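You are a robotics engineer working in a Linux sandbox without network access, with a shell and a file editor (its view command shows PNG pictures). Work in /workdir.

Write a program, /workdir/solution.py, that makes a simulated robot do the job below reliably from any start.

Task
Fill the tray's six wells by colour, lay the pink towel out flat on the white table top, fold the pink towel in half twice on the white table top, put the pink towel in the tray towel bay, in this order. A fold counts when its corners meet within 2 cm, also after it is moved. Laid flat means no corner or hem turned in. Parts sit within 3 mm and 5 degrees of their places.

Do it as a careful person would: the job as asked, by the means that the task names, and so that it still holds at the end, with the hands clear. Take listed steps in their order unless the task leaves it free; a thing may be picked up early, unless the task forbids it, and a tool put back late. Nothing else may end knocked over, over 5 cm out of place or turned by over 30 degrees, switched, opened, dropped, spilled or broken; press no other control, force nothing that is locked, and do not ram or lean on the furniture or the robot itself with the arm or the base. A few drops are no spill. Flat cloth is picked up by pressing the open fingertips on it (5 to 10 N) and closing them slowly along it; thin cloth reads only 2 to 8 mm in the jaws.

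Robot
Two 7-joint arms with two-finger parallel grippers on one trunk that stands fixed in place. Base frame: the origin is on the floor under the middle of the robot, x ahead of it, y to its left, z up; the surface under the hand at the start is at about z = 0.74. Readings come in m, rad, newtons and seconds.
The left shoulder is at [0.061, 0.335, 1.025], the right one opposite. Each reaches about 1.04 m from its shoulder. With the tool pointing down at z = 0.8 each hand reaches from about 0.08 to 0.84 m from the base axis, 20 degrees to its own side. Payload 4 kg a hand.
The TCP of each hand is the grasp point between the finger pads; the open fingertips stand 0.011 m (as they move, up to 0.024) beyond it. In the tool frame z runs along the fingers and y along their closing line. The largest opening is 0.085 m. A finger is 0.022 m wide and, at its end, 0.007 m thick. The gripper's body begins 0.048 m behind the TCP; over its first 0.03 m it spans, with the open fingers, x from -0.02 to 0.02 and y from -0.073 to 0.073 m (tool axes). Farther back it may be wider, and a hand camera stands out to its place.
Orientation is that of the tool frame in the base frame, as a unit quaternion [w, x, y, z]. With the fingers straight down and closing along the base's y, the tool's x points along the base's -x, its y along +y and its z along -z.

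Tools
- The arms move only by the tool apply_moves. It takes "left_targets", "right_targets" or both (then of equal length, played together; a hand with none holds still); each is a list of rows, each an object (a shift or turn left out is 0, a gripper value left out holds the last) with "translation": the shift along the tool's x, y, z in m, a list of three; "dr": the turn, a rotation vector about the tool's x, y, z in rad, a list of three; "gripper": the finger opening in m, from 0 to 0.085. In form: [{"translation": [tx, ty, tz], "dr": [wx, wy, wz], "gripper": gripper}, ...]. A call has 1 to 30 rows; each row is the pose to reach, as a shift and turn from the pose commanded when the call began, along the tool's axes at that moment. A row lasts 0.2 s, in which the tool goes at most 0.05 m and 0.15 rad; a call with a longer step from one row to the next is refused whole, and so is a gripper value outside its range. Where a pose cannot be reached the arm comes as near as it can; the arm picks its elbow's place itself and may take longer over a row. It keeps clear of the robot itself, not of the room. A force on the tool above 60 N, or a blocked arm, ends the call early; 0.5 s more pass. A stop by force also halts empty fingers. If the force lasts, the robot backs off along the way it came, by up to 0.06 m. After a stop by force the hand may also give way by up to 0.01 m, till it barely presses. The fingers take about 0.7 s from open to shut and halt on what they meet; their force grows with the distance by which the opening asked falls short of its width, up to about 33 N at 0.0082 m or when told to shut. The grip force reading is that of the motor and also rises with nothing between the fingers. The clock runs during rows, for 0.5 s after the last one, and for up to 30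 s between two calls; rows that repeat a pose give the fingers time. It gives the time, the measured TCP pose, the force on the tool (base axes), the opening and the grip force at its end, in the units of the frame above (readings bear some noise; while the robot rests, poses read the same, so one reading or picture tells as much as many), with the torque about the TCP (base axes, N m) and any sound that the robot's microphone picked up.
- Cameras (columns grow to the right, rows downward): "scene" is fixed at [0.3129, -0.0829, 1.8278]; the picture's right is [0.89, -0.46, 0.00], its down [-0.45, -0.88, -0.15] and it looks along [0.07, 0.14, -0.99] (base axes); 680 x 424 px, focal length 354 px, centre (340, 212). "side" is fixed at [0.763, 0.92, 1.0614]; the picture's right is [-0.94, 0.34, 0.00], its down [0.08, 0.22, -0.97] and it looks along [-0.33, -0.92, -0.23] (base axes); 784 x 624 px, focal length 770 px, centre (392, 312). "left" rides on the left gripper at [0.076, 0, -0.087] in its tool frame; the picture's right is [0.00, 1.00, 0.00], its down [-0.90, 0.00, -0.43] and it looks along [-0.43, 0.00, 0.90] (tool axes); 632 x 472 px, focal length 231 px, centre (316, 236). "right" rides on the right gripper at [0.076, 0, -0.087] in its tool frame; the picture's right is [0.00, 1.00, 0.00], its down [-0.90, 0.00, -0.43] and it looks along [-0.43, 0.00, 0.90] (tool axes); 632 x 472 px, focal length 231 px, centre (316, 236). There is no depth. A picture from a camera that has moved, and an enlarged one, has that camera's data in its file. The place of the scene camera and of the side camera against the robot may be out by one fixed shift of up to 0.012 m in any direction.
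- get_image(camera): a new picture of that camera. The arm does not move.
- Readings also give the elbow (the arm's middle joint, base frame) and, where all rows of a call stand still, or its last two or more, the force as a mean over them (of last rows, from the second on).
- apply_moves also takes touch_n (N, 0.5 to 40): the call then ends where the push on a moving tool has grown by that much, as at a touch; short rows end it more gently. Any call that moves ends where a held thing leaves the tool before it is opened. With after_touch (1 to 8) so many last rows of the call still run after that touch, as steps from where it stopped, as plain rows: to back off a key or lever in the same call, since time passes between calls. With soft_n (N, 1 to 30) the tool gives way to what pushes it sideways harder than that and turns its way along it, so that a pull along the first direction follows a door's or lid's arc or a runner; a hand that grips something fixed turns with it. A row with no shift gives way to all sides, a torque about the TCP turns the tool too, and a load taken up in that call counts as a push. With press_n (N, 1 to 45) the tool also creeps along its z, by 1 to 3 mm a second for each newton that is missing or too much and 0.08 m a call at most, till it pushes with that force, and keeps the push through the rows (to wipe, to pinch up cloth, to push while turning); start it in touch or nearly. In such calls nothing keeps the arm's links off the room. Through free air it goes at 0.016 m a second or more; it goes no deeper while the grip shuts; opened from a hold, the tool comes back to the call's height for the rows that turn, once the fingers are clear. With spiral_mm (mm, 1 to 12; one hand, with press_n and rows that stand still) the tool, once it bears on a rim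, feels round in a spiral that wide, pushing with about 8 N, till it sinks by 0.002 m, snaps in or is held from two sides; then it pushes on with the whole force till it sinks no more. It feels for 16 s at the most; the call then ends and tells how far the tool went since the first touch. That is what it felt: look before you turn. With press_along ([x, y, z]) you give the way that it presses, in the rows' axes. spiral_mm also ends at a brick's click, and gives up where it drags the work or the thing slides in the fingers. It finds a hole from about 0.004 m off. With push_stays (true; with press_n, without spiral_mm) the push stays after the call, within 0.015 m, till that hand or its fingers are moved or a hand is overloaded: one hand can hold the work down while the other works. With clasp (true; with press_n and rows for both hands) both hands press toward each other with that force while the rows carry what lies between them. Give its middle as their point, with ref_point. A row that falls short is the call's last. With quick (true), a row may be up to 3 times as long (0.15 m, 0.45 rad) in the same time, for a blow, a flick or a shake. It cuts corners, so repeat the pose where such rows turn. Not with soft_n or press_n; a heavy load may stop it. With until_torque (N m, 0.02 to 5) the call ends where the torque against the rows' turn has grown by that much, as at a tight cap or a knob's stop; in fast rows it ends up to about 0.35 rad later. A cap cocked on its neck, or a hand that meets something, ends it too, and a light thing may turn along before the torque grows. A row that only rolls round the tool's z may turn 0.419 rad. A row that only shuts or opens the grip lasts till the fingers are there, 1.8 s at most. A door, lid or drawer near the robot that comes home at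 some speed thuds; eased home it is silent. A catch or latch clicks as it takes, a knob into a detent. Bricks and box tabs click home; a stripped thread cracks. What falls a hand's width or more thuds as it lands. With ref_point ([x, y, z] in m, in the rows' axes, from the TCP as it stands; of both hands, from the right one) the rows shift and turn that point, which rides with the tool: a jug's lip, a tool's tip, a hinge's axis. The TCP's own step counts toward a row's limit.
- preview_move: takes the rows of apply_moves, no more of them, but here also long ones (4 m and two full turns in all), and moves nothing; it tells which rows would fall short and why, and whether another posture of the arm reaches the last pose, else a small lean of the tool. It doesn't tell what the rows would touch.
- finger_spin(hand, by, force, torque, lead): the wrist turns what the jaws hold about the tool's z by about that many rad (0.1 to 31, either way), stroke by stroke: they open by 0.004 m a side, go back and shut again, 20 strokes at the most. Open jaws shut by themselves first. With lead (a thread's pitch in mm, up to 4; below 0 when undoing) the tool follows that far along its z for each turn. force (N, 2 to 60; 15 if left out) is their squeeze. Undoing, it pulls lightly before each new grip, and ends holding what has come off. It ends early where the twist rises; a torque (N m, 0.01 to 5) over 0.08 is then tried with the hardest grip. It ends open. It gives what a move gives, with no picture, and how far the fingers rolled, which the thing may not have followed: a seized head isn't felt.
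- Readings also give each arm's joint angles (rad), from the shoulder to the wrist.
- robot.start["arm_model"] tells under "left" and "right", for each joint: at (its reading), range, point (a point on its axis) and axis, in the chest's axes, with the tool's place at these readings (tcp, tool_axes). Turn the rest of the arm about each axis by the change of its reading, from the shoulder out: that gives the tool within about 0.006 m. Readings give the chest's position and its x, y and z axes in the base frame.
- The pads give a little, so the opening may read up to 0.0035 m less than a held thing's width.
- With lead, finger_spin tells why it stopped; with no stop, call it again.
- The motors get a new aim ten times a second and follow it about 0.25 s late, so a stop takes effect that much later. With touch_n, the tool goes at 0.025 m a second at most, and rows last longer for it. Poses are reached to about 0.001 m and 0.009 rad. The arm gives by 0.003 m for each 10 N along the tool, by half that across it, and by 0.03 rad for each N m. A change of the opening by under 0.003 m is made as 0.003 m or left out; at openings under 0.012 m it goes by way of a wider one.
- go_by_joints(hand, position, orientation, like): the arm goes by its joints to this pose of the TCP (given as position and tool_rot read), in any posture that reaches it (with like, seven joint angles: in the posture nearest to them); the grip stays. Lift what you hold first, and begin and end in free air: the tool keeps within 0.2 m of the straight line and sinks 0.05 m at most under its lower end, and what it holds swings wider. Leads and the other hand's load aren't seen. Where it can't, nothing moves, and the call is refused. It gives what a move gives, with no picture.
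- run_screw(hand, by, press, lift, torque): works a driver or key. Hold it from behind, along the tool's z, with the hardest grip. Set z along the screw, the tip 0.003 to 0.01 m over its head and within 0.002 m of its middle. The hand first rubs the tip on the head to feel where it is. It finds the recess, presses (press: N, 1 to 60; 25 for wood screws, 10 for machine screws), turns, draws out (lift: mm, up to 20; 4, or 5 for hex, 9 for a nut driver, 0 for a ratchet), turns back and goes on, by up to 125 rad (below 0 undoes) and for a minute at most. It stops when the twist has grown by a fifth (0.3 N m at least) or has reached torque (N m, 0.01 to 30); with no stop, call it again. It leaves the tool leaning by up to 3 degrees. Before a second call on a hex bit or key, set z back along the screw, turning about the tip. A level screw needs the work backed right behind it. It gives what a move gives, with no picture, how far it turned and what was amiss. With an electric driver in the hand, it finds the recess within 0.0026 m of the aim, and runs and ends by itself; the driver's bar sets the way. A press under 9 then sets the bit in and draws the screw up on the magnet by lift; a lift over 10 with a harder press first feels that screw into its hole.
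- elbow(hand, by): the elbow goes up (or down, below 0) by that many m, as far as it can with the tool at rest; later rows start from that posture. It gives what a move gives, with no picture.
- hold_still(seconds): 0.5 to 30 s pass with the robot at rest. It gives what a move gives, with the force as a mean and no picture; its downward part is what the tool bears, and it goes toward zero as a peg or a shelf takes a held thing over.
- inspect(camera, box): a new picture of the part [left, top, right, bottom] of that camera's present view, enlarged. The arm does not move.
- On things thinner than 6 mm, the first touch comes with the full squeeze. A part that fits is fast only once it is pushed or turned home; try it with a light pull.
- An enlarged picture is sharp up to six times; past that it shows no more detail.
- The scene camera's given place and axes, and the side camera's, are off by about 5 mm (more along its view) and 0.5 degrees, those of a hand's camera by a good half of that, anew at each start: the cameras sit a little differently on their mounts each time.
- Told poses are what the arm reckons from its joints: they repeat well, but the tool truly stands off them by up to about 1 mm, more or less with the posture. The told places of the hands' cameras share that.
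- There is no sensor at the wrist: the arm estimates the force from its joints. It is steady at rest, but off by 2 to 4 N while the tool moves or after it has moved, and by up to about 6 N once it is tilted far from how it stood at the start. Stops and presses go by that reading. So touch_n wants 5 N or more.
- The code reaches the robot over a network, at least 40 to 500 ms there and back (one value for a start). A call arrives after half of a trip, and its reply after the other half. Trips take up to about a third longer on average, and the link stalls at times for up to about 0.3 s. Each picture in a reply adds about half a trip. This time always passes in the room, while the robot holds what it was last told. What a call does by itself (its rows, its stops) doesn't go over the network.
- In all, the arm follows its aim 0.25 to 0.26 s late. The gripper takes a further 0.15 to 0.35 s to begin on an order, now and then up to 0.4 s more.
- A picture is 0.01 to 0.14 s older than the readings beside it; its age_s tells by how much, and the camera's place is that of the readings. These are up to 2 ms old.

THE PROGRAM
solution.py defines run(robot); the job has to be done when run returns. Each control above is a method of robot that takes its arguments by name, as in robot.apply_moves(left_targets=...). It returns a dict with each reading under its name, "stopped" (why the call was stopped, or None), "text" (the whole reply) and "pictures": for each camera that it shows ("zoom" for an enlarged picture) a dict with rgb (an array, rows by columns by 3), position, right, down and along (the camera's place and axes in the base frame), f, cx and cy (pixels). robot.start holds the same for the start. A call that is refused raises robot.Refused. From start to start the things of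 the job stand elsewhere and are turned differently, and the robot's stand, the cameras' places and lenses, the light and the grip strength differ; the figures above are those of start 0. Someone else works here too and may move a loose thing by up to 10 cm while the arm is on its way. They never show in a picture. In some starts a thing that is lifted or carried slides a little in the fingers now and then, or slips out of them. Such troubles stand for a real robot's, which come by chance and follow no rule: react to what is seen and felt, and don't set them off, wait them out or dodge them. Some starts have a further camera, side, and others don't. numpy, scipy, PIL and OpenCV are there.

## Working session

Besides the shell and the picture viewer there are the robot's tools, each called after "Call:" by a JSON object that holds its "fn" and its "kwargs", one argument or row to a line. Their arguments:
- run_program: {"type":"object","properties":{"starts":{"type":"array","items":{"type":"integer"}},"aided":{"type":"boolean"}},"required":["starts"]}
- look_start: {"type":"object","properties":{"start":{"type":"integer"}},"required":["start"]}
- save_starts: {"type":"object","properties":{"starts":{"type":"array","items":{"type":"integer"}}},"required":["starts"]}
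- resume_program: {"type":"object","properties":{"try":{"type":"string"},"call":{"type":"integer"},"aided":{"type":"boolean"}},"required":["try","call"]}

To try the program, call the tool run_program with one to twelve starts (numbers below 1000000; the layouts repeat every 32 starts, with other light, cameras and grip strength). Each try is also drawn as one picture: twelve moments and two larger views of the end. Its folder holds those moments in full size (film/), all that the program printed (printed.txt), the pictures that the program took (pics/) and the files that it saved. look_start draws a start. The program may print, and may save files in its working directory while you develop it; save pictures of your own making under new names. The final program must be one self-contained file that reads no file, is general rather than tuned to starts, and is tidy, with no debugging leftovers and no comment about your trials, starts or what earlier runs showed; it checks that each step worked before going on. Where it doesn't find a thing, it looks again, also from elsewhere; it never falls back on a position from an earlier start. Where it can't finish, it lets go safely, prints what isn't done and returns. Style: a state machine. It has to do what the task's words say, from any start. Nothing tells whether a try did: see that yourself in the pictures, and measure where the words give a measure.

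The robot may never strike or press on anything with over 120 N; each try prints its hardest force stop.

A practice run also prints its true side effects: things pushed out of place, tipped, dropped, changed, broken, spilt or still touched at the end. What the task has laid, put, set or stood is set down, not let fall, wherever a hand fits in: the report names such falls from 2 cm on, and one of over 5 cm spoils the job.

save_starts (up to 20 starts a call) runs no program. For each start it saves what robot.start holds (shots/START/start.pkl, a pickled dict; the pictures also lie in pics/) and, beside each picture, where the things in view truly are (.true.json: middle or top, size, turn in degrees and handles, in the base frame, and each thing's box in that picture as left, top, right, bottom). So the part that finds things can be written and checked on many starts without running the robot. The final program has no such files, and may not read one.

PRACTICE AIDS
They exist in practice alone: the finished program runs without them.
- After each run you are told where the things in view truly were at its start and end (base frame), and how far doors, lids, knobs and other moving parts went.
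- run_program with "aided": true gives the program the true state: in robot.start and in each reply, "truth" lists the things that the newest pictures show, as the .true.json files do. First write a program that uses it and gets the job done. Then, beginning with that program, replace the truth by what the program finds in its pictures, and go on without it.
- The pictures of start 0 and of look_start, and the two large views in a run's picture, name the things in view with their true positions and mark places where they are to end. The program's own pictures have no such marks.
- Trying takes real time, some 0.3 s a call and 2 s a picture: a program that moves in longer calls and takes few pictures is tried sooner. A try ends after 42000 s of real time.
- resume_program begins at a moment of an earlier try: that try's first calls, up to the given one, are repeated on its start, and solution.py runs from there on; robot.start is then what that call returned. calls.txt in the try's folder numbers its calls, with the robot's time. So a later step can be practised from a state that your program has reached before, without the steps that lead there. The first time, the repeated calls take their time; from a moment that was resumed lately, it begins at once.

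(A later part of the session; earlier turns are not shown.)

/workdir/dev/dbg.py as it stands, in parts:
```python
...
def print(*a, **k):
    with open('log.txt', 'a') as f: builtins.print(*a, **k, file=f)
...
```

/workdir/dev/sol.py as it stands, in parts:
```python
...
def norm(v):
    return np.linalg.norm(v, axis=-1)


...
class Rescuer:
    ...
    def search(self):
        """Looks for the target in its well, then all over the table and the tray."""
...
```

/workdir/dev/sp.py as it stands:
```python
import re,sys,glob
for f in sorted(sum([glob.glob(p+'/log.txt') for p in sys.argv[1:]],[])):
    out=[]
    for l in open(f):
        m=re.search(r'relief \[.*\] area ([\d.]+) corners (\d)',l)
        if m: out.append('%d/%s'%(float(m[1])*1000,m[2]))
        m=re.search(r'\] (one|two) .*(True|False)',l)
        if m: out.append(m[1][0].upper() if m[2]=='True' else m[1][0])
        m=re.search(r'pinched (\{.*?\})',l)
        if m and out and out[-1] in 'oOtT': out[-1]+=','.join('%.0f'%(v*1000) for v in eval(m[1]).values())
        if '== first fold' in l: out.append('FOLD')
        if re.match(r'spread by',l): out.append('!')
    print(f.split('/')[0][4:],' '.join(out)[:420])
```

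Call:
{"fn": "run_program", "kwargs": {
  "starts": [53,54,57,58,59,61,62,63,64,65,66,67],
  "aided": true
}}

```text
start 53: the program ran to its end; ended at 1059 s after 725 calls; force stops 0; side effects: none; picture: runs/077_start53/film.png
truly, at the start (base frame, m): green mask cup middle [0.502, 0.398, 0.763], turned -109.0 degrees; orange scrub pot middle [0.501, 0.253, 0.765], turned -117.0 degrees; blue toner flask middle [0.518, 0.166, 0.783], turned 152.0 degrees; black charcoal tub middle [0.549, -0.117, 0.766], turned 99.0 degrees; red balm stick middle [0.613, -0.103, 0.771], turned -82.0 degrees; purple face roller middle [0.668, 0.011, 0.796], turned 70.0 degrees; pink towel middle [0.713, 0.125, 0.759], its own corners [[0.723, 0.132, 0.743], [0.825, 0.089, 0.745], [0.602, 0.029, 0.743], [0.684, 0.255, 0.743]], 37% lying open; white table top top [0.558, -0.306, 0.74], turned 90.0 degrees; tray towel bay top [0.34, 0.175, 0.745], turned 90.0 degrees; roller holder middle [0.598, 0.344, 0.753], turned -90.0 degrees; facial tray middle [0.34, 0.219, 0.752], turned -90.0 degrees
truly, at the end (base frame, m): green mask cup middle [0.414, 0.324, 0.768], turned -124.0 degrees; orange scrub pot middle [0.352, 0.343, 0.77], turned -87.0 degrees; blue toner flask middle [0.31, 0.301, 0.788], turned 137.0 degrees; black charcoal tub middle [0.255, 0.317, 0.771], turned 69.0 degrees; red balm stick middle [0.292, 0.348, 0.776], turned 69.0 degrees; purple face roller middle [0.362, 0.295, 0.801], turned 180.0 degrees; pink towel middle [0.479, -0.154, 0.746], its own corners [[0.63, -0.296, 0.746], [0.315, -0.29, 0.743], [0.339, -0.041, 0.743], [0.596, -0.099, 0.743]], 81% lying open; white table top top [0.558, -0.306, 0.74], turned 90.0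 degrees; tray towel bay top [0.34, 0.175, 0.745], turned 90.0 degrees; folded grey t-shirt middle [0.412, -0.84, 0.769], turned -89.0 degrees; folded grey t-shirt middle [0.429, -0.835, 0.749], turned -91.0 degrees; facial tray middle [0.34, 0.219, 0.752], turned -90.0 degrees; roller holder middle [0.598, 0.344, 0.753], turned -90.0 degrees

start 54: the program ran to its end; ended at 1363 s after 823 calls; force stops 0; side effects: none; picture: runs/077_start54/film.png
truly, at the start (base frame, m): green mask cup middle [0.501, 0.262, 0.763], turned -99.0 degrees; orange scrub pot middle [0.547, 0.19, 0.765], turned -2.0 degrees; blue toner flask middle [0.604, 0.245, 0.783], turned -102.0 degrees; black charcoal tub middle [0.367, -0.149, 0.766], turned -146.0 degrees; red balm stick middle [0.656, 0.015, 0.771], turned 93.0 degrees; purple face roller middle [0.597, 0.319, 0.8], turned -93.0 degrees; pink towel middle [0.735, 0.117, 0.758], its own corners [[0.75, 0.122, 0.743], [0.85, 0.086, 0.747], [0.636, 0.041, 0.743], [0.704, 0.244, 0.743]], 37% lying open; white table top top [0.558, -0.356, 0.74], turned 90.0 degrees; tray towel bay top [0.34, 0.125, 0.745], turned 90.0 degrees; roller holder middle [0.597, 0.318, 0.753], turned -93.0 degrees; facial tray middle [0.34, 0.169, 0.752], turned -90.0 degrees
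truly, at the end (base frame, m): green mask cup middle [0.414, 0.273, 0.768], turned -98.0 degrees; orange scrub pot middle [0.351, 0.292, 0.77], turned 26.0 degrees; blue toner flask middle [0.309, 0.251, 0.788], turned -71.0 degrees; black charcoal tub middle [0.255, 0.266, 0.771], turned -100.0 degrees; red balm stick middle [0.292, 0.299, 0.776], turned 79.0 degrees; purple face roller middle [0.362, 0.249, 0.802], turned 166.0 degrees; pink towel middle [0.366, 0.122, 0.769], its own corners [[0.423, 0.067, 0.75], [0.428, 0.076, 0.753], [0.429, 0.085, 0.748], [0.425, 0.073, 0.772]], 17% lying open; white table top top [0.558, -0.356, 0.74], turned 90.0 degrees; tray towel bay top [0.34, 0.124, 0.745], turned 90.0 degrees; folded grey t-shirt middle [0.412, -0.89, 0.769], turned -89.0 degrees; folded grey t-shirt middle [0.429, -0.885, 0.749], turned -91.0 degrees

start 57: the program ran to its end; ended at 1402 s after 783 calls; force stops 0; side effects: none; picture: runs/077_start57/film.png
truly, at the start (base frame, m): green mask cup middle [0.511, 0.341, 0.763], turned 93.0 degrees; orange scrub pot middle [0.585, 0.051, 0.765], turned -107.0 degrees; blue toner flask middle [0.505, 0.279, 0.783], turned 21.0 degrees; black charcoal tub middle [0.473, -0.002, 0.766], turned 2.0 degrees; red balm stick middle [0.537, 0.143, 0.771], turned -137.0 degrees; purple face roller middle [0.484, 0.433, 0.796], turned 107.0 degrees; pink towel middle [0.74, 0.195, 0.76], its own corners [[0.748, 0.215, 0.743], [0.852, 0.187, 0.751], [0.654, 0.097, 0.743], [0.723, 0.297, 0.757]], 31% lying open; white table top top [0.558, -0.256, 0.74], turned 90.0 degrees; tray towel bay top [0.34, 0.225, 0.745], turned 90.0 degrees; roller holder middle [0.598, 0.393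, 0.753], turned -90.0 degrees; facial tray middle [0.34, 0.269, 0.752], turned -90.0 degrees
truly, at the end (base frame, m): green mask cup middle [0.415, 0.374, 0.768], turned 18.0 degrees; orange scrub pot middle [0.352, 0.393, 0.77], turned -63.0 degrees; blue toner flask middle [0.31, 0.351, 0.788], turned -10.0 degrees; black charcoal tub middle [0.256, 0.367, 0.771], turned 61.0 degrees; red balm stick middle [0.294, 0.399, 0.776], turned -93.0 degrees; purple face roller middle [0.364, 0.349, 0.802], turned -180.0 degrees; pink towel middle [0.362, 0.212, 0.77], its own corners [[0.427, 0.158, 0.748], [0.429, 0.154, 0.754], [0.43, 0.167, 0.761], [0.415, 0.173, 0.747]], 17% lying open; white table top top [0.558, -0.256, 0.74], turned 90.0 degrees; tray towel bay top [0.34, 0.225, 0.745], turned 90.0 degrees; folded grey t-shirt middle [0.412, -0.79, 0.769], turned -89.0 degrees; folded grey t-shirt middle [0.429, -0.785, 0.749], turned -91.0 degrees; facial tray middle [0.341, 0.269, 0.752], turned -90.0 degrees; roller holder middle [0.598, 0.393, 0.753], turned -90.0 degrees

start 58: the program ran to its end; ended at 1380 s after 862 calls; force stops 0; side effects: none; picture: runs/077_start58/film.png
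truly, at the start (base frame, m): green mask cup middle [0.608, 0.46, 0.763], turned -137.0 degrees; orange scrub pot middle [0.642, 0.353, 0.765], turned -99.0 degrees; blue toner flask middle [0.627, 0.267, 0.783], turned 143.0 degrees; black charcoal tub middle [0.489, 0.084, 0.766], turned -66.0 degrees; red balm stick middle [0.581, 0.104, 0.771], turned -141.0 degrees; purple face roller middle [0.662, 0.125, 0.796], turned -103.0 degrees; pink towel middle [0.834, 0.263, 0.758], its own corners [[0.847, 0.274, 0.743], [0.948, 0.237, 0.745], [0.74, 0.187, 0.743], [0.797, 0.383, 0.743]], 35% lying open; white table top top [0.658, -0.206, 0.74], turned 90.0 degrees; tray towel bay top [0.44, 0.275, 0.745], turned 90.0 degrees; facial tray middle [0.44, 0.319, 0.752], turned -90.0 degrees; roller holder middle [0.698, 0.444, 0.753], turned -90.0 degrees
truly, at the end (base frame, m): green mask cup middle [0.514, 0.424, 0.768], turned -138.0 degrees; orange scrub pot middle [0.452, 0.443, 0.77], turned -84.0 degrees; blue toner flask middle [0.409, 0.401, 0.788], turned -171.0 degrees; black charcoal tub middle [0.355, 0.417, 0.771], turned 8.0 degrees; red balm stick middle [0.391, 0.449, 0.776], turned -158.0 degrees; purple face roller middle [0.461, 0.394, 0.801], turned 15.0 degrees; pink towel middle [0.451, 0.266, 0.761], its own corners [[0.52, 0.202, 0.766], [0.52, 0.195, 0.748], [0.524, 0.197, 0.753], [0.519, 0.191, 0.756]], 24% lying open; white table top top [0.658, -0.206, 0.74], turned 90.0 degrees; tray towel bay top [0.44, 0.275, 0.745], turned 90.0 degrees; folded grey t-shirt middle [0.512, -0.74, 0.769], turned -89.0 degrees; folded grey t-shirt middle [0.529, -0.735, 0.749], turned -91.0 degrees; facial tray middle [0.44, 0.319, 0.752], turned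 -90.0 degrees

start 59: the program ran to its end; ended at 1261 s after 962 calls; force stops 0; side effects: none; picture: runs/077_start59/film.png
truly, at the start (base frame, m): green mask cup middle [0.502, 0.338, 0.763], turned 33.0 degrees; orange scrub pot middle [0.539, 0.158, 0.765], turned 9.0 degrees; blue toner flask middle [0.674, 0.356, 0.783], turned 5.0 degrees; black charcoal tub middle [0.587, 0.015, 0.766], turned 110.0 degrees; red balm stick middle [0.589, -0.092, 0.771], turned 169.0 degrees; purple face roller middle [0.573, 0.265, 0.796], turned 75.0 degrees; pink towel middle [0.746, 0.135, 0.759], its own corners [[0.755, 0.145, 0.743], [0.857, 0.094, 0.747], [0.643, 0.07, 0.743], [0.73, 0.261, 0.744]], 37% lying open; white table top top [0.558, -0.306, 0.74], turned 90.0 degrees; tray towel bay top [0.34, 0.175, 0.745], turned 90.0 degrees; roller holder middle [0.598, 0.344, 0.753], turned -90.0 degrees; facial tray middle [0.34, 0.219, 0.752], turned -90.0 degrees
truly, at the end (base frame, m): green mask cup middle [0.414, 0.323, 0.768], turned 33.0 degrees; orange scrub pot middle [0.351, 0.342, 0.77], turned 63.0 degrees; blue toner flask middle [0.309, 0.3, 0.788], turned -9.0 degrees; black charcoal tub middle [0.255, 0.317, 0.771], turned 124.0 degrees; red balm stick middle [0.292, 0.348, 0.776], turned 5.0 degrees; purple face roller middle [0.361, 0.294, 0.801], turned 0.0 degrees; pink towel middle [0.341, 0.166, 0.761], its own corners [[0.415, 0.105, 0.756], [0.41, 0.128, 0.747], [0.421, 0.116, 0.77], [0.425, 0.102, 0.761]], 24% lying open; white table top top [0.558, -0.306, 0.74], turned 90.0 degrees; tray towel bay top [0.34, 0.175, 0.745], turned 90.0 degrees; folded grey t-shirt middle [0.412, -0.84, 0.769],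 turned -89.0 degrees; folded grey t-shirt middle [0.429, -0.835, 0.749], turned -91.0 degrees; facial tray middle [0.34, 0.219, 0.752], turned -90.0 degrees; roller holder middle [0.598, 0.344, 0.753], turned -90.0 degrees

start 61: the program ran to its end; ended at 1116 s after 738 calls; force stops 0; side effects: none; picture: runs/077_start61/film.png
truly, at the start (base frame, m): green mask cup middle [0.513, 0.326, 0.763], turned -98.0 degrees; orange scrub pot middle [0.494, -0.156, 0.765], turned -46.0 degrees; blue toner flask middle [0.578, 0.216, 0.783], turned 63.0 degrees; black charcoal tub middle [0.501, 0.091, 0.766], turned 34.0 degrees; red balm stick middle [0.57, -0.059, 0.771], turned 114.0 degrees; purple face roller middle [0.726, 0.312, 0.796], turned -178.0 degrees; pink towel middle [0.683, 0.121, 0.758], its own corners [[0.696, 0.126, 0.743], [0.794, 0.085, 0.745], [0.572, 0.044, 0.743], [0.662, 0.244, 0.743]], 37% lying open; white table top top [0.558, -0.356, 0.74], turned 90.0 degrees; tray towel bay top [0.34, 0.125, 0.745], turned 90.0 degrees; roller holder middle [0.598, 0.293, 0.753], turned -90.0 degrees; facial tray middle [0.34, 0.169, 0.752], turned -90.0 degrees
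truly, at the end (base frame, m): green mask cup middle [0.415, 0.274, 0.768], turned -115.0 degrees; orange scrub pot middle [0.352, 0.293, 0.77], turned 14.0 degrees; blue toner flask middle [0.31, 0.251, 0.788], turned 77.0 degrees; black charcoal tub middle [0.255, 0.267, 0.771], turned 49.0 degrees; red balm stick middle [0.291, 0.298, 0.776], turned -177.0 degrees; purple face roller middle [0.362, 0.245, 0.801], turned 165.0 degrees; pink towel middle [0.525, -0.282, 0.752], its own corners [[0.611, -0.339, 0.761], [0.609, -0.341, 0.744], [0.608, -0.349, 0.749], [0.609, -0.353, 0.755]], 26% lying open; white table top top [0.558, -0.356, 0.74], turned 90.0 degrees; tray towel bay top [0.34, 0.125, 0.745], turned 90.0 degrees; folded grey t-shirt middle [0.412, -0.89, 0.769], turned -89.0 degrees; folded grey t-shirt middle [0.429, -0.885, 0.749], turned -91.0 degrees

start 62: the program ran to its end; ended at 1333 s after 725 calls; force stops 0; side effects: none; picture: runs/077_start62/film.png
truly, at the start (base frame, m): green mask cup middle [0.519, 0.308, 0.763], turned -84.0 degrees; orange scrub pot middle [0.603, -0.047, 0.765], turned -25.0 degrees; blue toner flask middle [0.713, 0.345, 0.783], turned -60.0 degrees; black charcoal tub middle [0.511, 0.201, 0.766], turned 166.0 degrees; red balm stick middle [0.42, -0.033, 0.771], turned 152.0 degrees; purple face roller middle [0.607, 0.361, 0.8], turned -90.0 degrees; pink towel middle [0.701, 0.181, 0.759], its own corners [[0.709, 0.195, 0.743], [0.813, 0.145, 0.748], [0.602, 0.055, 0.743], [0.668, 0.311, 0.744]], 36% lying open; white table top top [0.558, -0.306, 0.74], turned 90.0 degrees; tray towel bay top [0.34, 0.175, 0.745], turned 90.0 degrees; facial tray middle [0.34, 0.219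, 0.752], turned -90.0 degrees; roller holder middle [0.607, 0.361, 0.753], turned -90.0 degrees
truly, at the end (base frame, m): green mask cup middle [0.413, 0.323, 0.768], turned -69.0 degrees; orange scrub pot middle [0.351, 0.342, 0.77], turned 21.0 degrees; blue toner flask middle [0.31, 0.301, 0.788], turned -89.0 degrees; black charcoal tub middle [0.255, 0.316, 0.771], turned -178.0 degrees; red balm stick middle [0.292, 0.349, 0.776], turned -88.0 degrees; purple face roller middle [0.363, 0.295, 0.801], turned 165.0 degrees; pink towel middle [0.35, 0.169, 0.76], its own corners [[0.417, 0.091, 0.757], [0.42, 0.105, 0.765], [0.419, 0.097, 0.748], [0.413, 0.091, 0.749]], 25% lying open; white table top top [0.558, -0.306, 0.74], turned 90.0 degrees; tray towel bay top [0.34, 0.175, 0.745], turned 90.0 degrees; folded grey t-shirt middle [0.412, -0.84, 0.769], turned -89.0 degrees; folded grey t-shirt middle [0.429, -0.835, 0.749], turned -91.0 degrees; facial tray middle [0.34, 0.219, 0.752], turned -90.0 degrees; roller holder middle [0.606, 0.361, 0.753], turned -90.0 degrees

start 63: the program ran to its end; ended at 1075 s after 721 calls; force stops 0; side effects: none; picture: runs/077_start63/film.png
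truly, at the start (base frame, m): green mask cup middle [0.613, 0.46, 0.763], turned -86.0 degrees; orange scrub pot middle [0.661, 0.372, 0.765], turned -75.0 degrees; blue toner flask middle [0.685, 0.027, 0.783], turned -167.0 degrees; black charcoal tub middle [0.651, 0.252, 0.766], turned -78.0 degrees; red balm stick middle [0.594, 0.089, 0.771], turned 99.0 degrees; purple face roller middle [0.688, 0.489, 0.796], turned -177.0 degrees; pink towel middle [0.82, 0.208, 0.759], its own corners [[0.837, 0.213, 0.743], [0.935, 0.174, 0.747], [0.718, 0.097, 0.743], [0.78, 0.34, 0.744]], 37% lying open; white table top top [0.658, -0.206, 0.74], turned 90.0 degrees; tray towel bay top [0.44, 0.275, 0.745], turned 90.0 degrees; facial tray middle [0.44, 0.319, 0.752], turned -90.0 degrees; roller holder middle [0.698, 0.443, 0.753], turned -90.0 degrees
truly, at the end (base frame, m): green mask cup middle [0.514, 0.424, 0.768], turned -41.0 degrees; orange scrub pot middle [0.452, 0.443, 0.77], turned -61.0 degrees; blue toner flask middle [0.409, 0.401, 0.788], turned -167.0 degrees; black charcoal tub middle [0.355, 0.417, 0.771], turned -48.0 degrees; red balm stick middle [0.392, 0.449, 0.776], turned 158.0 degrees; purple face roller middle [0.463, 0.395, 0.801], turned -165.0 degrees; pink towel middle [0.383, -0.02, 0.764], its own corners [[0.418, -0.078, 0.772], [0.427, -0.076, 0.766], [0.448, -0.068, 0.757], [0.418, -0.031, 0.806]], 21% lying open; white table top top [0.658, -0.206, 0.74], turned 90.0 degrees; tray towel bay top [0.44, 0.275, 0.745], turned 90.0 degrees; folded grey t-shirt middle [0.512, -0.74, 0.769], turned -89.0 degrees; folded grey t-shirt middle [0.529, -0.735, 0.749], turned -91.0 degrees; facial tray middle [0.44, 0.319, 0.752],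 turned -90.0 degrees

start 64: the program ran to its end; ended at 1291 s after 834 calls; force stops 0; side effects: none; picture: runs/077_start64/film.png
truly, at the start (base frame, m): green mask cup middle [0.521, 0.371, 0.763], turned -109.0 degrees; orange scrub pot middle [0.536, 0.263, 0.765], turned -120.0 degrees; blue toner flask middle [0.519, 0.06, 0.783], turned -178.0 degrees; black charcoal tub middle [0.4, 0.101, 0.766], turned 156.0 degrees; red balm stick middle [0.407, 0.015, 0.771], turned -91.0 degrees; purple face roller middle [0.728, 0.457, 0.796], turned 141.0 degrees; pink towel middle [0.701, 0.247, 0.758], its own corners [[0.716, 0.259, 0.743], [0.821, 0.229, 0.743], [0.614, 0.176, 0.743], [0.687, 0.359, 0.748]], 37% lying open; white table top top [0.558, -0.206, 0.74], turned 90.0 degrees; tray towel bay top [0.34, 0.275, 0.745], turned 90.0 degrees; facial tray middle [0.34, 0.319, 0.752], turned -90.0 degrees; roller holder middle [0.598, 0.443, 0.753], turned -90.0 degrees
truly, at the end (base frame, m): green mask cup middle [0.414, 0.423, 0.768], turned -91.0 degrees; orange scrub pot middle [0.352, 0.443, 0.77], turned -89.0 degrees; blue toner flask middle [0.31, 0.401, 0.788], turned -153.0 degrees; black charcoal tub middle [0.256, 0.416, 0.771], turned -129.0 degrees; red balm stick middle [0.292, 0.449, 0.776], turned 63.0 degrees; purple face roller middle [0.362, 0.395, 0.801], turned -165.0 degrees; pink towel middle [0.37, 0.266, 0.771], its own corners [[0.405, 0.24, 0.747], [0.431, 0.212, 0.779], [0.427, 0.215, 0.748], [0.405, 0.23, 0.753]], 17% lying open; white table top top [0.558, -0.206, 0.74], turned 90.0 degrees; tray towel bay top [0.34, 0.275, 0.745], turned 90.0 degrees; folded grey t-shirt middle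 [0.412, -0.74, 0.769], turned -89.0 degrees; folded grey t-shirt middle [0.429, -0.735, 0.749], turned -91.0 degrees; facial tray middle [0.34, 0.319, 0.752], turned -90.0 degrees; roller holder middle [0.598, 0.443, 0.753], turned -90.0 degrees

start 65: the program ran to its end; ended at 1077 s after 765 calls; force stops 0; side effects: none; picture: runs/077_start65/film.png
truly, at the start (base frame, m): green mask cup middle [0.557, 0.434, 0.763], turned 33.0 degrees; orange scrub pot middle [0.749, 0.481, 0.765], turned 139.0 degrees; blue toner flask middle [0.663, 0.136, 0.783], turned 2.0 degrees; black charcoal tub middle [0.411, -0.032, 0.766], turned 137.0 degrees; red balm stick middle [0.607, 0.005, 0.771], turned 175.0 degrees; purple face roller middle [0.552, 0.197, 0.796], turned 123.0 degrees; pink towel middle [0.802, 0.269, 0.759], its own corners [[0.818, 0.274, 0.743], [0.916, 0.231, 0.748], [0.69, 0.197, 0.743], [0.779, 0.394, 0.744]], 37% lying open; white table top top [0.608, -0.206, 0.74], turned 90.0 degrees; tray towel bay top [0.39, 0.275, 0.745], turned 90.0 degrees; facial tray middle [0.39, 0.319, 0.752], turned -90.0 degrees; roller holder middle [0.648, 0.443, 0.753], turned -90.0 degrees
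truly, at the end (base frame, m): green mask cup middle [0.464, 0.423, 0.768], turned 33.0 degrees; orange scrub pot middle [0.402, 0.442, 0.77], turned 139.0 degrees; blue toner flask middle [0.36, 0.4, 0.788], turned -13.0 degrees; black charcoal tub middle [0.305, 0.416, 0.771], turned -163.0 degrees; red balm stick middle [0.342, 0.448, 0.776], turned -94.0 degrees; purple face roller middle [0.412, 0.395, 0.801], turned -165.0 degrees; pink towel middle [0.512, -0.071, 0.758], its own corners [[0.336, -0.166, 0.743], [0.551, -0.094, 0.743], [0.662, 0.073, 0.743], [0.535, -0.078, 0.748]], 33% lying open; white table top top [0.608, -0.206, 0.74], turned 90.0 degrees; tray towel bay top [0.39, 0.274, 0.745], turned 90.0 degrees; folded grey t-shirt middle [0.462, -0.74, 0.769], turned -89.0 degrees; folded grey t-shirt middle [0.479, -0.735, 0.749], turned -91.0 degrees; facial tray middle [0.39, 0.318, 0.752], turned -90.0 degrees; roller holder middle [0.648, 0.443, 0.753], turned -90.0 degrees

start 66: the program ran to its end; ended at 1103 s after 607 calls; force stops 0; side effects: none; picture: runs/077_start66/film.png
truly, at the start (base frame, m): green mask cup middle [0.526, 0.43, 0.763], turned -87.0 degrees; orange scrub pot middle [0.552, 0.327, 0.765], turned 77.0 degrees; blue toner flask middle [0.341, 0.08, 0.783], turned 14.0 degrees; black charcoal tub middle [0.594, 0.09, 0.766], turned 93.0 degrees; red balm stick middle [0.507, 0.145, 0.771], turned 171.0 degrees; purple face roller middle [0.556, 0.195, 0.796], turned -64.0 degrees; pink towel middle [0.714, 0.216, 0.758], its own corners [[0.73, 0.227, 0.743], [0.829, 0.185, 0.749], [0.621, 0.145, 0.743], [0.685, 0.343, 0.743]], 37% lying open; white table top top [0.558, -0.206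, 0.74], turned 90.0 degrees; tray towel bay top [0.34, 0.275, 0.745], turned 90.0 degrees; roller holder middle [0.598, 0.443, 0.753], turned -90.0 degrees; facial tray middle [0.34, 0.319, 0.752], turned -90.0 degrees
truly, at the end (base frame, m): green mask cup middle [0.414, 0.424, 0.768], turned -86.0 degrees; orange scrub pot middle [0.352, 0.443, 0.77], turned 93.0 degrees; blue toner flask middle [0.309, 0.401, 0.788], turned 27.0 degrees; black charcoal tub middle [0.255, 0.417, 0.771], turned -147.0 degrees; red balm stick middle [0.291, 0.449, 0.776], turned -174.0 degrees; purple face roller middle [0.361, 0.395, 0.801], turned 15.0 degrees; pink towel middle [0.504, -0.034, 0.743], its own corners [[0.659, -0.19, 0.743], [0.657, 0.12, 0.743], [0.346, 0.121, 0.748], [0.351, -0.195, 0.743]], 100% lying open; white table top top [0.558, -0.206, 0.74], turned 90.0 degrees; tray towel bay top [0.34, 0.275, 0.745], turned 90.0 degrees; folded grey t-shirt middle [0.412, -0.74, 0.769], turned -89.0 degrees; folded grey t-shirt middle [0.429, -0.735, 0.749], turned -91.0 degrees; facial tray middle [0.34, 0.319, 0.752], turned -90.0 degrees; roller holder middle [0.598, 0.443, 0.753], turned -90.0 degrees

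start 67: the program ran to its end; ended at 1303 s after 868 calls; force stops 0; side effects: none; picture: runs/077_start67/film.png
truly, at the start (base frame, m): green mask cup middle [0.511, 0.274, 0.763], turned -94.0 degrees; orange scrub pot middle [0.58, 0.265, 0.765], turned -85.0 degrees; blue toner flask middle [0.761, 0.356, 0.783], turned 35.0 degrees; black charcoal tub middle [0.499, -0.05, 0.766], turned 168.0 degrees; red balm stick middle [0.525, 0.207, 0.771], turned -36.0 degrees; purple face roller middle [0.403, -0.033, 0.796], turned 44.0 degrees; pink towel middle [0.743, 0.14, 0.759], its own corners [[0.757, 0.147, 0.743], [0.849, 0.086, 0.748], [0.616, 0.049, 0.743], [0.734, 0.268, 0.744]], 36% lying open; white table top top [0.558, -0.306, 0.74], turned 90.0 degrees; tray towel bay top [0.34, 0.175, 0.745], turned 90.0 degrees; facial tray middle [0.34, 0.219, 0.752], turned -90.0 degrees; roller holder middle [0.598, 0.344, 0.753], turned -90.0 degrees
truly, at the end (base frame, m): green mask cup middle [0.414, 0.324, 0.768], turned -79.0 degrees; orange scrub pot middle [0.352, 0.342, 0.77], turned -55.0 degrees; blue toner flask middle [0.309, 0.301, 0.788], turned -100.0 degrees; black charcoal tub middle [0.255, 0.316, 0.771], turned -146.0 degrees; red balm stick middle [0.291, 0.349, 0.776], turned 25.0 degrees; purple face roller middle [0.362, 0.295, 0.801], turned -180.0 degrees; pink towel middle [0.543, -0.188, 0.765], its own corners [[0.601, -0.209, 0.743], [0.605, -0.237, 0.772], [0.597, -0.261, 0.749], [0.595, -0.252, 0.743]], 18% lying open; white table top top [0.558, -0.306, 0.74], turned 90.0 degrees; tray towel bay top [0.34, 0.175, 0.745], turned 90.0 degrees; folded grey t-shirt middle [0.412, -0.84, 0.769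], turned -89.0 degrees; folded grey t-shirt middle [0.429, -0.835, 0.749], turned -91.0 degrees; facial tray middle [0.34, 0.219, 0.752], turned -90.0 degrees; roller holder middle [0.598, 0.344, 0.753], turned -90.0 degrees
```

```bash
cd /workdir/runs; cat > ../dev/g1.py <<'EOF'
import re,sys,glob,numpy as np
def pts(l):
    m=re.findall(r'(Tr|Tl|Bl|Br) (-?\d+) (-?\d+) (-?\d+)',l); return {a:np.array([float(b),float(c),float(d)]) for a,b,c,d in m}
def gap(p): c=np.array(list(p.values()))[:,:2]; return np.linalg.norm(c[:,None]-c,axis=-1).max()
for f in sorted(sum([glob.glob(p+'/log.txt') for p in sys.argv[1:]],[])):
    v=None
    for l in open(f):
        if 'VARIANT' in l:
            if v: print(v)
            w=l.split('VARIANT')[1].split(); v=f.split('/')[0][9:]+' %-5s d%2.0f r%2.0f l%4.1f'%(w[0],float(w[1])*1000,float(w[2])*1000,float(w[3]))
        if not v: continue
        if 'TELL before' in l: b=pts(l); v+=' gap %2.0f'%gap(b)
        if 'TELL pinched3' in l: v+=' w'+max(re.findall(r'w([\d.]+)',l),key=lambda x:-float(x) )
        if 'RESULT' in l: m=re.search(r'top ([\d.]+) centre \[(.*)\]',l); v+=' top %2.0f c%s'%(float(m[1]),np.array(m[2].split(),float).round().astype(int).tolist())
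        if 'TELL after' in l:
            a=pts(l); d={k:a[k][:2]-b[k][:2] for k in a}; med=np.median(list(d.values()),0)
            v+=' -> %2.0f '%gap(a)+' '.join('%s(%+.0f,%+.0f,z%.0f)'%(k,*(d[k]-med),a[k][2]) for k in ('Br','Tr','Tl','Bl'))
        if 'EST' in l and '->' in v: v+=' est %.0f'%float(l.split('EST')[1])
        if 'ACCEPTED' in l: v+=' OK'
        if 'REJECTED' in l: v+=' REJ '+l.split('REJECTED')[1][10:28]
        if 'ALL ' in l: v+=' '+l.split(']')[1].strip()
        if re.match(r'(stow|check bay):',l): v+=' !'+l.strip()[:60]
    if v: print(v)
EOF
python3 ../dev/g1.py '077_*'; python3 ../dev/sp.py '077_*'; grep -h "^[a-z ]*:" 077_*/log.txt | grep -v "^calls" | cut -c1-90 | sort | uniq -c | sort -rn
```

```text
54 bay   d46 r16 l-0.3 gap 22 w18.3 top 42 c[7, -11] -> 10 Br(-2,+1,z8) Tr(+0,+1,z13) Tl(-0,-1,z19) Bl(+6,-14,z30) est 13 OK ALL OK
54 table d46 r28 l 0.0 gap 10 w22.3 top 52 c[11, -21] -> 13 Br(+3,+0,z3) Tr(-1,-2,z8) Tl(-2,-0,z13) Bl(+1,+2,z23)
54 bay   d46 r28 l 0.0 gap 13 w24.5 top 43 c[15, -23] -> 14 Br(-0,-2,z8) Tr(+2,-0,z15) Tl(-0,+0,z19) Bl(+0,+4,z30) REJ  does not lie neat
54 table d46 r16 l 0.0 gap 14 w23.6 top 44 c[16, -8] -> 16 Br(-1,+0,z3) Tr(+0,+0,z9) Tl(+0,-0,z14) Bl(+4,-0,z24)
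54 bay   d46 r28 l-0.3 gap 16 w22.3 top 56 c[18, -17] -> 14 Br(-1,-2,z8) Tr(+0,+0,z14) Tl(+0,+2,z19) Bl(+0,-0,z27) REJ  does not lie neat
54 table d27 r28 l-0.3 gap 14 w30.4 top 54 c[21, -18] -> 16 Br(+0,+3,z3) Tr(+0,+1,z9) Tl(-1,-1,z13) Bl(+2,-1,z24)
54 bay   d46 r28 l 0.0 gap 16 w27.3 top 66 c[22, -15] -> 19 Br(+0,+7,z8) Tr(+0,+2,z13) Tl(+0,-2,z10) Bl(-8,-8,z32) REJ  does not lie neat
57 bay   d46 r28 l 0.0 gap 12 w19.2 top 43 c[4, -15] -> 15 Br(-6,-4,z8) Tr(-0,+1,z14) Tl(+0,-1,z23) Bl(+6,+3,z28) est 17 OK ALL OK
57 table d36 r28 l 0.0 gap 15 w17.8 top 42 c[12, -15] -> 16 Br(-2,+2,z3) Tr(+0,-0,z9) Tl(-0,-0,z17) Bl(+0,+0,z21)
57 bay   d36 r28 l 0.0 gap 16 w19.2 top 56 c[11, -16] -> 20 Br(+2,+10,z8) Tr(-3,+0,z11) Tl(-2,-0,z17) Bl(+2,-2,z25) REJ  does not lie neat
57 table d46 r16 l-0.3 gap 20 w25.2 top 52 c[10, -15] -> 25 Br(-2,+4,z2) Tr(+2,+0,z3) Tl(+0,-0,z9) Bl(-0,-4,z18)
57 bay   d27 r16 l-0.3 gap 25 w23.4 top 61 c[21, -24] -> 24 Br(-4,-4,z7) Tr(+2,-1,z8) Tl(+2,+1,z14) Bl(-2,+3,z21) REJ  does not lie neat
58 bay   d27 r28 l-0.3 gap 16 w17.6 top 44 c[10, -21] -> 11 Br(-3,-10,z8) Tr(+1,+0,z13) Tl(+1,+2,z16) Bl(-1,-0,z26) REJ s stopped: out of  ALL OK
59 bay   d27 r16 l 0.0 gap 15 w17.6 top 47 c[-2, -20] -> 30 Br(-14,+13,z7) Tr(+2,+0,z16) Tl(+1,-1,z21) Bl(-1,+0,z30) REJ  does not lie neat ALL OK
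61 bay   d36 r16 l-0.3 gap 31 w18.1 top 56 c[6, -23] -> 29 Br(-0,-3,z7) Tr(+0,+4,z17) Tl(-0,-1,z29) Bl(+0,+1,z29) REJ  does not lie neat ALL OK est 17
61 bay   d27 r16 l-0.3 gap 15 w16.3
62 bay   d27 r16 l 0.0 gap 15 w18.9 top 44 c[7, -16] -> 16 Br(-3,-5,z8) Tr(-1,-2,z9) Tl(+1,+3,z17) Bl(+3,+2,z25) est 15 OK ALL OK
63 bay   d27 r16 l 0.0 gap 11 w16.8 top 50 c[11, -20] -> 13 Br(-1,-6,z8) Tr(+0,-1,z13) Tl(+0,+1,z19) Bl(+0,+3,z29) REJ s stopped: out of  ALL OK
63 table d46 r28 l-0.3 gap 13 w20.0 top 56 c[13, -13] -> 11 Br(+2,+3,z3) Tr(-0,+0,z7) Tl(-0,+0,z13) Bl(+0,-2,z22)
63 bay   d27 r16 l-0.3 gap 11 w22.3 top 64 c[18, -21] -> 10 Br(-0,+0,z8) Tr(+2,+2,z12) Tl(-2,-0,z16) Bl(+0,-2,z30) REJ  does not lie neat
63 table d46 r16 l 0.0 gap 10 w24.9 top 56 c[25, -22] -> 11 Br(+2,+0,z3) Tr(-1,+0,z6) Tl(+0,+0,z12) Bl(+0,+0,z22)
63 bay   d27 r28 l-0.3 gap 11 w24.4 top 73 c[28, -28] ->  9 Br(+0,-1,z8) Tr(+0,+1,z8) Tl(+0,+1,z13) Bl(+2,-6,z46) REJ  does not lie neat
63 table d27 r28 l 0.0 gap  9 w26.7 top 52 c[29, -28] -> 16 Br(+1,+2,z3) Tr(-1,-2,z8) Tl(-3,-2,z14) Bl(+5,+8,z20)
63 bay   d36 r16 l-0.3 gap 16 w22.9 top 71 c[34, -17] -> 16 Br(+3,-2,z8) Tr(+1,+2,z12) Tl(-1,+2,z18) Bl(-9,-2,z45) REJ  does not lie neat
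63 table d36 r16 l-0.3 gap 16 w26.4 top 52 c[25, -21] -> 25 Br(-2,+0,z3) Tr(-0,+0,z9) Tl(+0,-2,z13) Bl(+8,+12,z26)
63 bay   d46 r28 l-0.3 gap 25 w23.2 top 68 c[24, -18] -> 18 Br(+2,+4,z8) Tr(+0,-0,z10) Tl(-0,+0,z16) Bl(-8,-8,z51) REJ  does not lie neat
63 table d46 r28 l-0.3 gap 18 w23.5 top 56 c[24, -26] -> 20 Br(-2,-2,z3) Tr(+1,+2,z7) Tl(-1,-2,z15) Bl(+2,+2,z34)
63 bay   d36 r28 l-0.3 gap 20 w21.5 top 67 c[24, -19] -> 19 Br(+2,-1,z8) Tr(-0,-2,z12) Tl(+0,+1,z20) Bl(-4,+1,z56) REJ  does not lie neat
63 table d36 r16 l-0.3 gap 19 w22.9 top 63 c[18, -25] -> 25 Br(-2,+7,z3) Tr(+2,+3,z5) Tl(-2,-3,z7) Bl(+2,-5,z55)
63 bay   d27 r16 l 0.0 gap 25 w24.4 top 68 c[27, -24] -> 26 Br(-4,-6,z8) Tr(-2,-2,z12) Tl(+3,+2,z14) Bl(+2,+10,z63) REJ  does not lie neat
64 bay   d36 r16 l-0.3 gap 13 w17.7 top 39 c[8, -19] -> 17 Br(-3,-4,z8) Tr(-1,-1,z16) Tl(+1,+1,z21) Bl(+2,+2,z25) est 13 OK ALL OK
64 table d27 r28 l-0.3 gap 17 w18.4 top 57 c[11, -16] -> 18 Br(-3,-4,z3) Tr(+1,-0,z10) Tl(-1,+2,z14) Bl(+1,+0,z21)
64 bay   d27 r16 l 0.0 gap 18 w22.1 top 60 c[11, -25] -> 19 Br(+0,+2,z8) Tr(-2,+0,z15) Tl(+0,-1,z20) Bl(+0,+0,z25) REJ  does not lie neat
64 table d27 r16 l 0.0 gap 19 w22.1 top 53 c[17, -14] -> 21 Br(-3,+4,z3) Tr(-3,+3,z8) Tl(+3,-3,z11) Bl(+4,-4,z24)
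64 bay   d46 r28 l 0.0 gap 21 w22.8 top 67 c[26, -18] -> 38 Br(-6,+14,z7) Tr(-4,+6,z13) Tl(+6,-6,z8) Bl(+4,-20,z39) REJ  does not lie neat
65 bay   d36 r28 l 0.0 gap 16 w18.5 top 45 c[6, -21] -> 16 Br(+0,-1,z8) Tr(+2,+3,z14) Tl(-0,+0,z25) Bl(-2,+0,z26) REJ s stopped: out of  ALL OK
65 table d46 r28 l 0.0 gap 16 w18.9 top 51 c[0, -19] -> 40 Br(+2,+26,z3) Tr(+0,+4,z3) Tl(-2,-4,z9) Bl(-0,-6,z21)
66 bay   d46 r16 l 0.0 gap 24 w18.0 top 40 c[0, -8] -> 27 Br(-2,-4,z8) Tr(+0,-0,z12) Tl(-0,+0,z11) Bl(+4,+0,z18) est 24 REJ 's corners no long ALL OK
67 bay   d36 r16 l-0.3 gap 13 w17.9 top 50 c[9, -17] -> 14 Br(-5,-4,z8) Tr(+0,-0,z13) Tl(+0,+2,z19) Bl(+0,+0,z28) REJ  does not lie neat ALL OK
67 table d27 r16 l-0.3 gap 14 w18.4 top 53 c[11, -25] -> 14 Br(+2,+1,z3) Tr(-2,+1,z6) Tl(-2,-2,z14) Bl(+2,-1,z23)
67 bay   d27 r28 l-0.3 gap 14 w22.3 top 67 c[13, -19] -> 10 Br(-1,+0,z8) Tr(+2,+2,z12) Tl(+0,+0,z18) Bl(+0,-2,z31) REJ  does not lie neat
67 table d27 r28 l 0.0 gap 10 w24.8 top 63 c[21, -24] -> 12 Br(-2,+3,z3) Tr(+2,+0,z6) Tl(-0,-1,z11) Bl(+0,+0,z28)
67 bay   d46 r16 l-0.3 gap 12 w28.1 top 72 c[28, -17] -> 17 Br(-8,+0,z8) Tr(+0,+0,z8) Tl(-0,-0,z17) Bl(+0,-2,z50) REJ  does not lie neat
67 table d27 r28 l-0.3 gap 17 w39.6 top 61 c[27, -26] -> 21 Br(+11,-0,z3) Tr(-2,-0,z8) Tl(-4,+0,z14) Bl(+2,+10,z23)
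67 bay   d27 r28 l-0.3 gap 21 w24.8 top 66 c[25, -26] -> 18 Br(+2,-0,z8) Tr(-2,+2,z9) Tl(+2,+0,z16) Bl(-4,-0,z38) REJ  does not lie neat
67 table d36 r16 l 0.0 gap 18 w26.9 top 56 c[20, -23] -> 22 Br(+1,+0,z3) Tr(-1,-1,z7) Tl(-2,+0,z15) Bl(+3,+3,z22)
67 bay   d27 r16 l 0.0 gap 22 w23.7 top 70 c[23, -20] -> 22 Br(-1,+0,z8) Tr(+1,+2,z8) Tl(+2,-2,z15) Bl(-1,-0,z40) REJ  does not lie neat
67 table d36 r28 l 0.0 gap 22 w24.8 top 61 c[18, -17] -> 22 Br(+0,+1,z3) Tr(+0,+1,z3) Tl(-2,-1,z7) Bl(+4,-3,z35)
67 bay   d27 r16 l 0.0 gap 22 w23.9 top 71 c[22, -23] -> 25 Br(-8,+0,z8) Tr(+2,-0,z12) Tl(+2,-0,z17) Bl(-2,+4,z39) REJ  does not lie neat
67 table d46 r28 l 0.0 gap 25 w23.2 top 60 c[23, -23] -> 52 Br(+8,+37,z3) Tr(-0,+0,z3) Tl(-2,+0,z9) Bl(+0,+0,z32)
start53 37/1 O2 55/2 T2,3 100/4 FOLD 51/0 T3,3 101/4 FOLD 28/0 t4,4 37/0 o6 29/0 o4 38/0 o3 47/0 o3 44/1 O3 65/2 t1,2
start54 38/0 o3 44/2 t4,4 64/1 O3 73/2 t3,4 71/2 T4,4 99/4 FOLD 50/0 T4,4 100/4 FOLD
start57 31/0 o4 44/0 o3 ! 24/0 o5 33/0 o5 43/1 O4 39/1 O3 53/2 O3 53/1 O4 47/1 O3 49/2 O3 66/2 t4,2 57/2 O3 41/0 o4 52/2 t5,0 ! 52/2 t5,4 77/2 T4,4 99/3 FOLD
start58 35/1 O4 39/0 o5 45/1 t3,4 78/2 T4,4 100/4 FOLD
start59 37/1 O3 50/2 T5,4 98/3 T3,4 99/4 FOLD
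start61 36/1 O4 50/2 O4 36/1 O2 51/2 t3,2 75/2 O3 51/1 O4 53/2 t4,4 69/3 T3,4 99/3 FOLD 25/0 25/1 O4 39/1 O3 42/0 t4,4 97/4 FOLD
start62 36/1 O4 46/2 T4,2 ! 59/1 O4 44/0 o2 ! 26/1 O4 43/1 O3 45/0 o4 45/0 o3 43/0 o6 31/0 o3 45/0 o4 60/1 O3 62/0 o2 44/1 O4 37/1 O4 51/2 t3,3 57/1 t5,5 99/3 FOLD
start63 37/1 O2 53/1 t3,4 99/4 FOLD 20/0
start64 37/0 o4 47/3 O4 53/1 t3,4 80/2 T4,3 ! 47/2 T3,3 94/4 T4,2 100/4 FOLD
start65 37/1 O5 49/1 t4,3 65/3 T4,4 99/4 FOLD 50/0 T4,6 46/1 t2,2 97/3 T4,4 99/4 FOLD 21/0 t4,6 28/0 o5 41/1 O3 40/1 O3 41/1 O4 35/0 t4,0 ! 35/1 O3
start66 37/1 O2 34/0 o2 44/1 O3 62/0 t3,4 63/3 T2,2 99/4 FOLD 26/0 27/2 O4 38/0 o3 57/0 o3 40/0 o2 52/1 t4,3 93/2 T4,3
start67 36/1 O4 55/0 o4 45/0 o4 59/2 t4,2 56/0 t3,4 81/1 t4,4 98/3 FOLD
      3 compare corners: the first fold's corners do not meet
      3 carry: a move was stopped: stopped in row 5 (left hand): the held thing left the tool; the
      2 spread by two: a move was stopped: stopped in row 3 (right hand): the held thing left the 
      2 set down: a move was stopped: stopped in row 3 (left hand): the held thing left the tool; 
      2 set down: a move was stopped: stopped in row 12 (left hand): the held thing left the tool;
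      2 pick up: the jaws missed the red part
      2 check second fold: the second fold's corners do not meet
      2 carry: a move was stopped: stopped in row 6 (left hand): the held thing left the tool; the
      2 carry: a move was stopped: stopped in row 4 (left hand): the held thing left the tool; the
      1 spread by two: the right hand has no hold on the towel
      1 spread by two: a move was stopped: stopped in row 6 (right hand): the held thing left the 
      1 spread by one: a move was stopped: stopped in row 21 (right hand): the held thing left the
      1 spread by one: a move was stopped: stopped in row 16 (right hand): the held thing left the
      1 set down: a move was stopped: stopped in row 5 (left hand): the held thing left the tool; 
      1 grasp: the black part's outline is not clear
      1 carry: a move was stopped: stopped in row 9 (left hand): the held thing left the tool; the
      1 carry: a move was stopped: stopped in row 25 (left hand): the held thing left the tool; th
      1 carry: a move was stopped: stopped in row 19 (left hand): the held thing left the tool; th
      1 carry: a move was stopped: stopped in row 12 (left hand): the held thing left the tool; th
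```

```bash
cd /workdir/runs; grep -h "EST\|TELL before" 077_*/log.txt | grep -A1 "EST" | grep -v "^--" | cut -c1-150 | head -60; for s in 58 63 65; do grep -B6 "REJECTED a move" 077_start$s/log.txt | cut -c1-330; done
```

```text
[ 757.8] packet corners [[-6.0, 3.0], [6.0, -3.0], [8.0, 3.0], [22.0, 1.0]] EST 27.822
[ 888.4] packet corners [[-4.0, 1.0], [4.0, -1.0], [5.0, 0.0]] EST 8.2421
   TELL before 560 Tr 623 -319 8 Tl 623 -322 14 Bl 616 -301 38 Br 626 -314 3 | 359 560 w40.9 623 -247 w40.0
[ 963.3] packet corners [[-4.0, 1.0], [4.0, -1.0], [0.0, 1.0], [9.0, -1.0]] EST 12.5038
   TELL before 617 Tr 420 57 13 Tl 419 52 19 Bl 418 60 30 Br 421 62 8 | 348 308 w40.9 361 -661 w39.7
[1071.5] packet corners [[-4.0, 1.0], [4.0, -1.0], [-6.0, -0.0], [4.0, 5.0]] EST 11.4543
   TELL before 603 Tr 602 -222 8 Tl 605 -224 16 Bl 600 -213 25 Br 603 -215 3 | 360 560 w40.3 604 -150 w39.9
[1153.4] packet corners [[-4.0, 1.0], [4.0, -1.0], [-10.0, 3.0], [8.0, 1.0]] EST 17.3159
   TELL before 662 Tr 412 145 14 Tl 416 141 23 Bl 416 156 28 Br 408 147 8 | 335 411 w40.3 360 -659 w40.3
[1272.8] packet corners [[-4.0, -0.0], [4.0, 0.0], [-4.0, 1.0], [9.0, -1.0]] EST 13.2966
   TELL before 807 Tr 619 -165 9 Tl 614 -172 11 Bl 617 -159 25 Br 619 -157 4 | 359 560 w39.9 618 -93 w39.9
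[1168.2] packet corners [[-4.0, 5.0], [4.0, -5.0], [-6.0, 5.0], [7.0, 6.0]] EST 14.2285
   TELL before 898 Tr 628 -271 8 Tl 639 -273 12 Bl 637 -260 19 Br 639 -261 3 | 360 560 w40.0 639 -198 w40.0
[ 660.8] packet corners [[-5.0, -5.0], [5.0, 5.0], [-6.0, -9.0], [9.0, 7.0]] EST 20.938
   TELL before 434 Tr 596 -322 15 Tl 598 -324 27 Bl 585 -310 25 Br 585 -296 2 | 360 560 w40.5 599 -245 w40.1
[1046.1] packet corners [[-4.0, 0.0], [4.0, -0.0], [-10.0, 9.0], [6.0, 6.0]] EST 17.3849
   TELL before 700 Tr 606 -329 9 Tl 607 -331 15 Bl 610 -316 22 Br 607 -321 4 | 360 560 w40.1 603 -254 w40.1
[1108.9] packet corners [[-4.0, 0.0], [4.0, -0.0], [14.0, 11.0], [27.0, 10.0]] EST 32.483
[1205.6] packet corners [[-5.0, 4.0], [5.0, -4.0], [-7.0, 0.0], [9.0, -1.0]] EST 16.4779
   TELL before 663 Tr 607 -279 4 Tl 609 -284 12 Bl 610 -269 22 Br 615 -270 3 | 360 560 w39.9 611 -204 w39.9
[1300.3] packet corners [[-5.0, 4.0], [5.0, -4.0], [-6.0, 1.0], [9.0, -2.0]] EST 15.4453
[ 431.3] packet corners [[-4.0, 2.0], [4.0, -2.0], [-6.0, -3.0], [6.0, 0.0]] EST 12.5284
   TELL before 290 Tr 592 -181 7 Tl 593 -184 14 Bl 590 -173 23 Br 596 -173 3 | 360 559 w39.7 597 -107 w40.0
[1009.8] packet corners [[-2.0, 3.0], [2.0, -3.0], [-8.0, 3.0], [3.0, 1.0]] EST 12.1222
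   TELL before 647 Tr 593 -183 11 Tl 598 -183 16 Bl 600 -172 24 Br 600 -177 3 | 361 560 w39.6 600 -110 w40.0
[1081.9] packet corners [[-2.0, 3.0], [2.0, -3.0], [-8.0, 3.0], [4.0, 1.0]] EST 12.6348
   TELL before 709 Tr 410 184 16 Tl 417 186 21 Bl 420 198 25 Br 415 187 8 | 326 461 w72.0 359 -660 w40.0
[ 700.6] packet corners [[-5.0, 5.0], [5.0, -5.0], [-9.0, 6.0], [6.0, 8.0]] EST 17.7503
   TELL before 526 Tr 596 -176 9 Tl 606 -177 20 Bl 604 -162 21 Br 605 -166 4 | 360 560 w40.3 600 -100 w40.0
[ 679.9] packet corners [[-6.0, 4.0], [6.0, -4.0], [-5.0, 17.0], [9.0, 13.0]] EST 23.3435
   TELL before 387 Tr 612 -177 6 Tl 630 -178 5 Bl 632 -163 13 Br 619 -168 3 | 360 560 w39.9 618 -102 w39.9
[ 753.2] packet corners [[-6.0, 4.0], [6.0, -4.0], [-5.0, 18.0], [9.0, 12.0]] EST 24.2224
[ 597.0] packet corners [[-6.0, 3.0], [6.0, -3.0], [-7.0, 3.0], [5.0, 4.0]] EST 14.4474
   TELL before 422 Tr 584 -279 3 Tl 591 -279 15 Bl 589 -267 27 Br 591 -269 3 | 360 560 w39.6 590 -203 w40.0
[1325.7] in bay [92.0811 87.6297] [ 3.9313 -7.6096]
[1325.7] packet? [153.806  154.6016 154.6645 162.6769] 6.4583 2.5211 [0.9913 0.3594 0.122  0.    ]
   REACH 843 ['right hand out of reach, approached as far as the arm can: row 20 (row 20: joint 4 at its end (1 is at the shoulder); short by 0.005 m and 0.0 rad)']
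[1335.8] unwind right [0.897, 1.222, 0.394, 0.061, -0.382, 1.857, -2.443]
   REACH 844 ['right hand out of reach, approached as far as the arm can: row 1 (row 1: joint 4 at its end (1 is at the shoulder); short by 0.028 m and 0.0 rad)']
   REACH 846 ['right hand out of reach, approached as far as the arm can: row 20 (row 20: joint 4 at its end (1 is at the shoulder); short by 0.013 m and 0.017 rad)']
[1351.3] REJECTED a move was stopped: out of reach 11.0454
[ 484.0] in bay [94.7818 89.339 ] [ 4.6684 -7.5807]
[ 484.0] packet? [148.3825 155.9916 146.0217 162.6524] 12.926 2.3448 [0.9878 0.2711 0.0694 0.0157]
   REACH 327 ['right hand out of reach, approached as far as the arm can: row 20 (row 20: joint 4 at its end (1 is at the shoulder); short by 0.006 m and 0.0 rad)']
[ 493.4] unwind right [0.874, 1.255, -0.597, 0.024, 0.592, 1.866, -2.464]
   REACH 328 ['right hand out of reach, approached as far as the arm can: row 1 (row 1: joint 4 at its end (1 is at the shoulder); short by 0.029 m and 0.0 rad)']
   REACH 330 ['right hand out of reach, approached as far as the arm can: row 20 (row 20: joint 4 at its end (1 is at the shoulder); short by 0.013 m and 0.017 rad)']
[ 507.5] REJECTED a move was stopped: out of reach 13.3417
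[ 747.1] in bay [89.0322 94.859 ] [ 2.3197 -9.5664]
[ 747.1] packet? [149.7215 152.2843 160.2691 160.2213] 6.0458 4.7094 [0.9786 0.5012 0.1091 0.0032]
   REACH 562 ['right hand out of reach, approached as far as the arm can: row 21 (row 21: joint 4 at its end (1 is at the shoulder); short by 0.033 m and 0.0 rad)']
[ 756.8] unwind right [0.949, 1.232, 0.463, 0.031, -0.456, 1.876, -2.506]
   REACH 563 ['right hand out of reach, approached as far as the arm can: row 1 (row 1: joint 4 at its end (1 is at the shoulder); short by 0.028 m and 0.0 rad)']
   REACH 565 ['right hand out of reach, approached as far as the arm can: row 21 (row 21: joint 4 at its end (1 is at the shoulder); short by 0.033 m and 0.052 rad)']
[ 771.9] REJECTED a move was stopped: out of reach 15.5242
```

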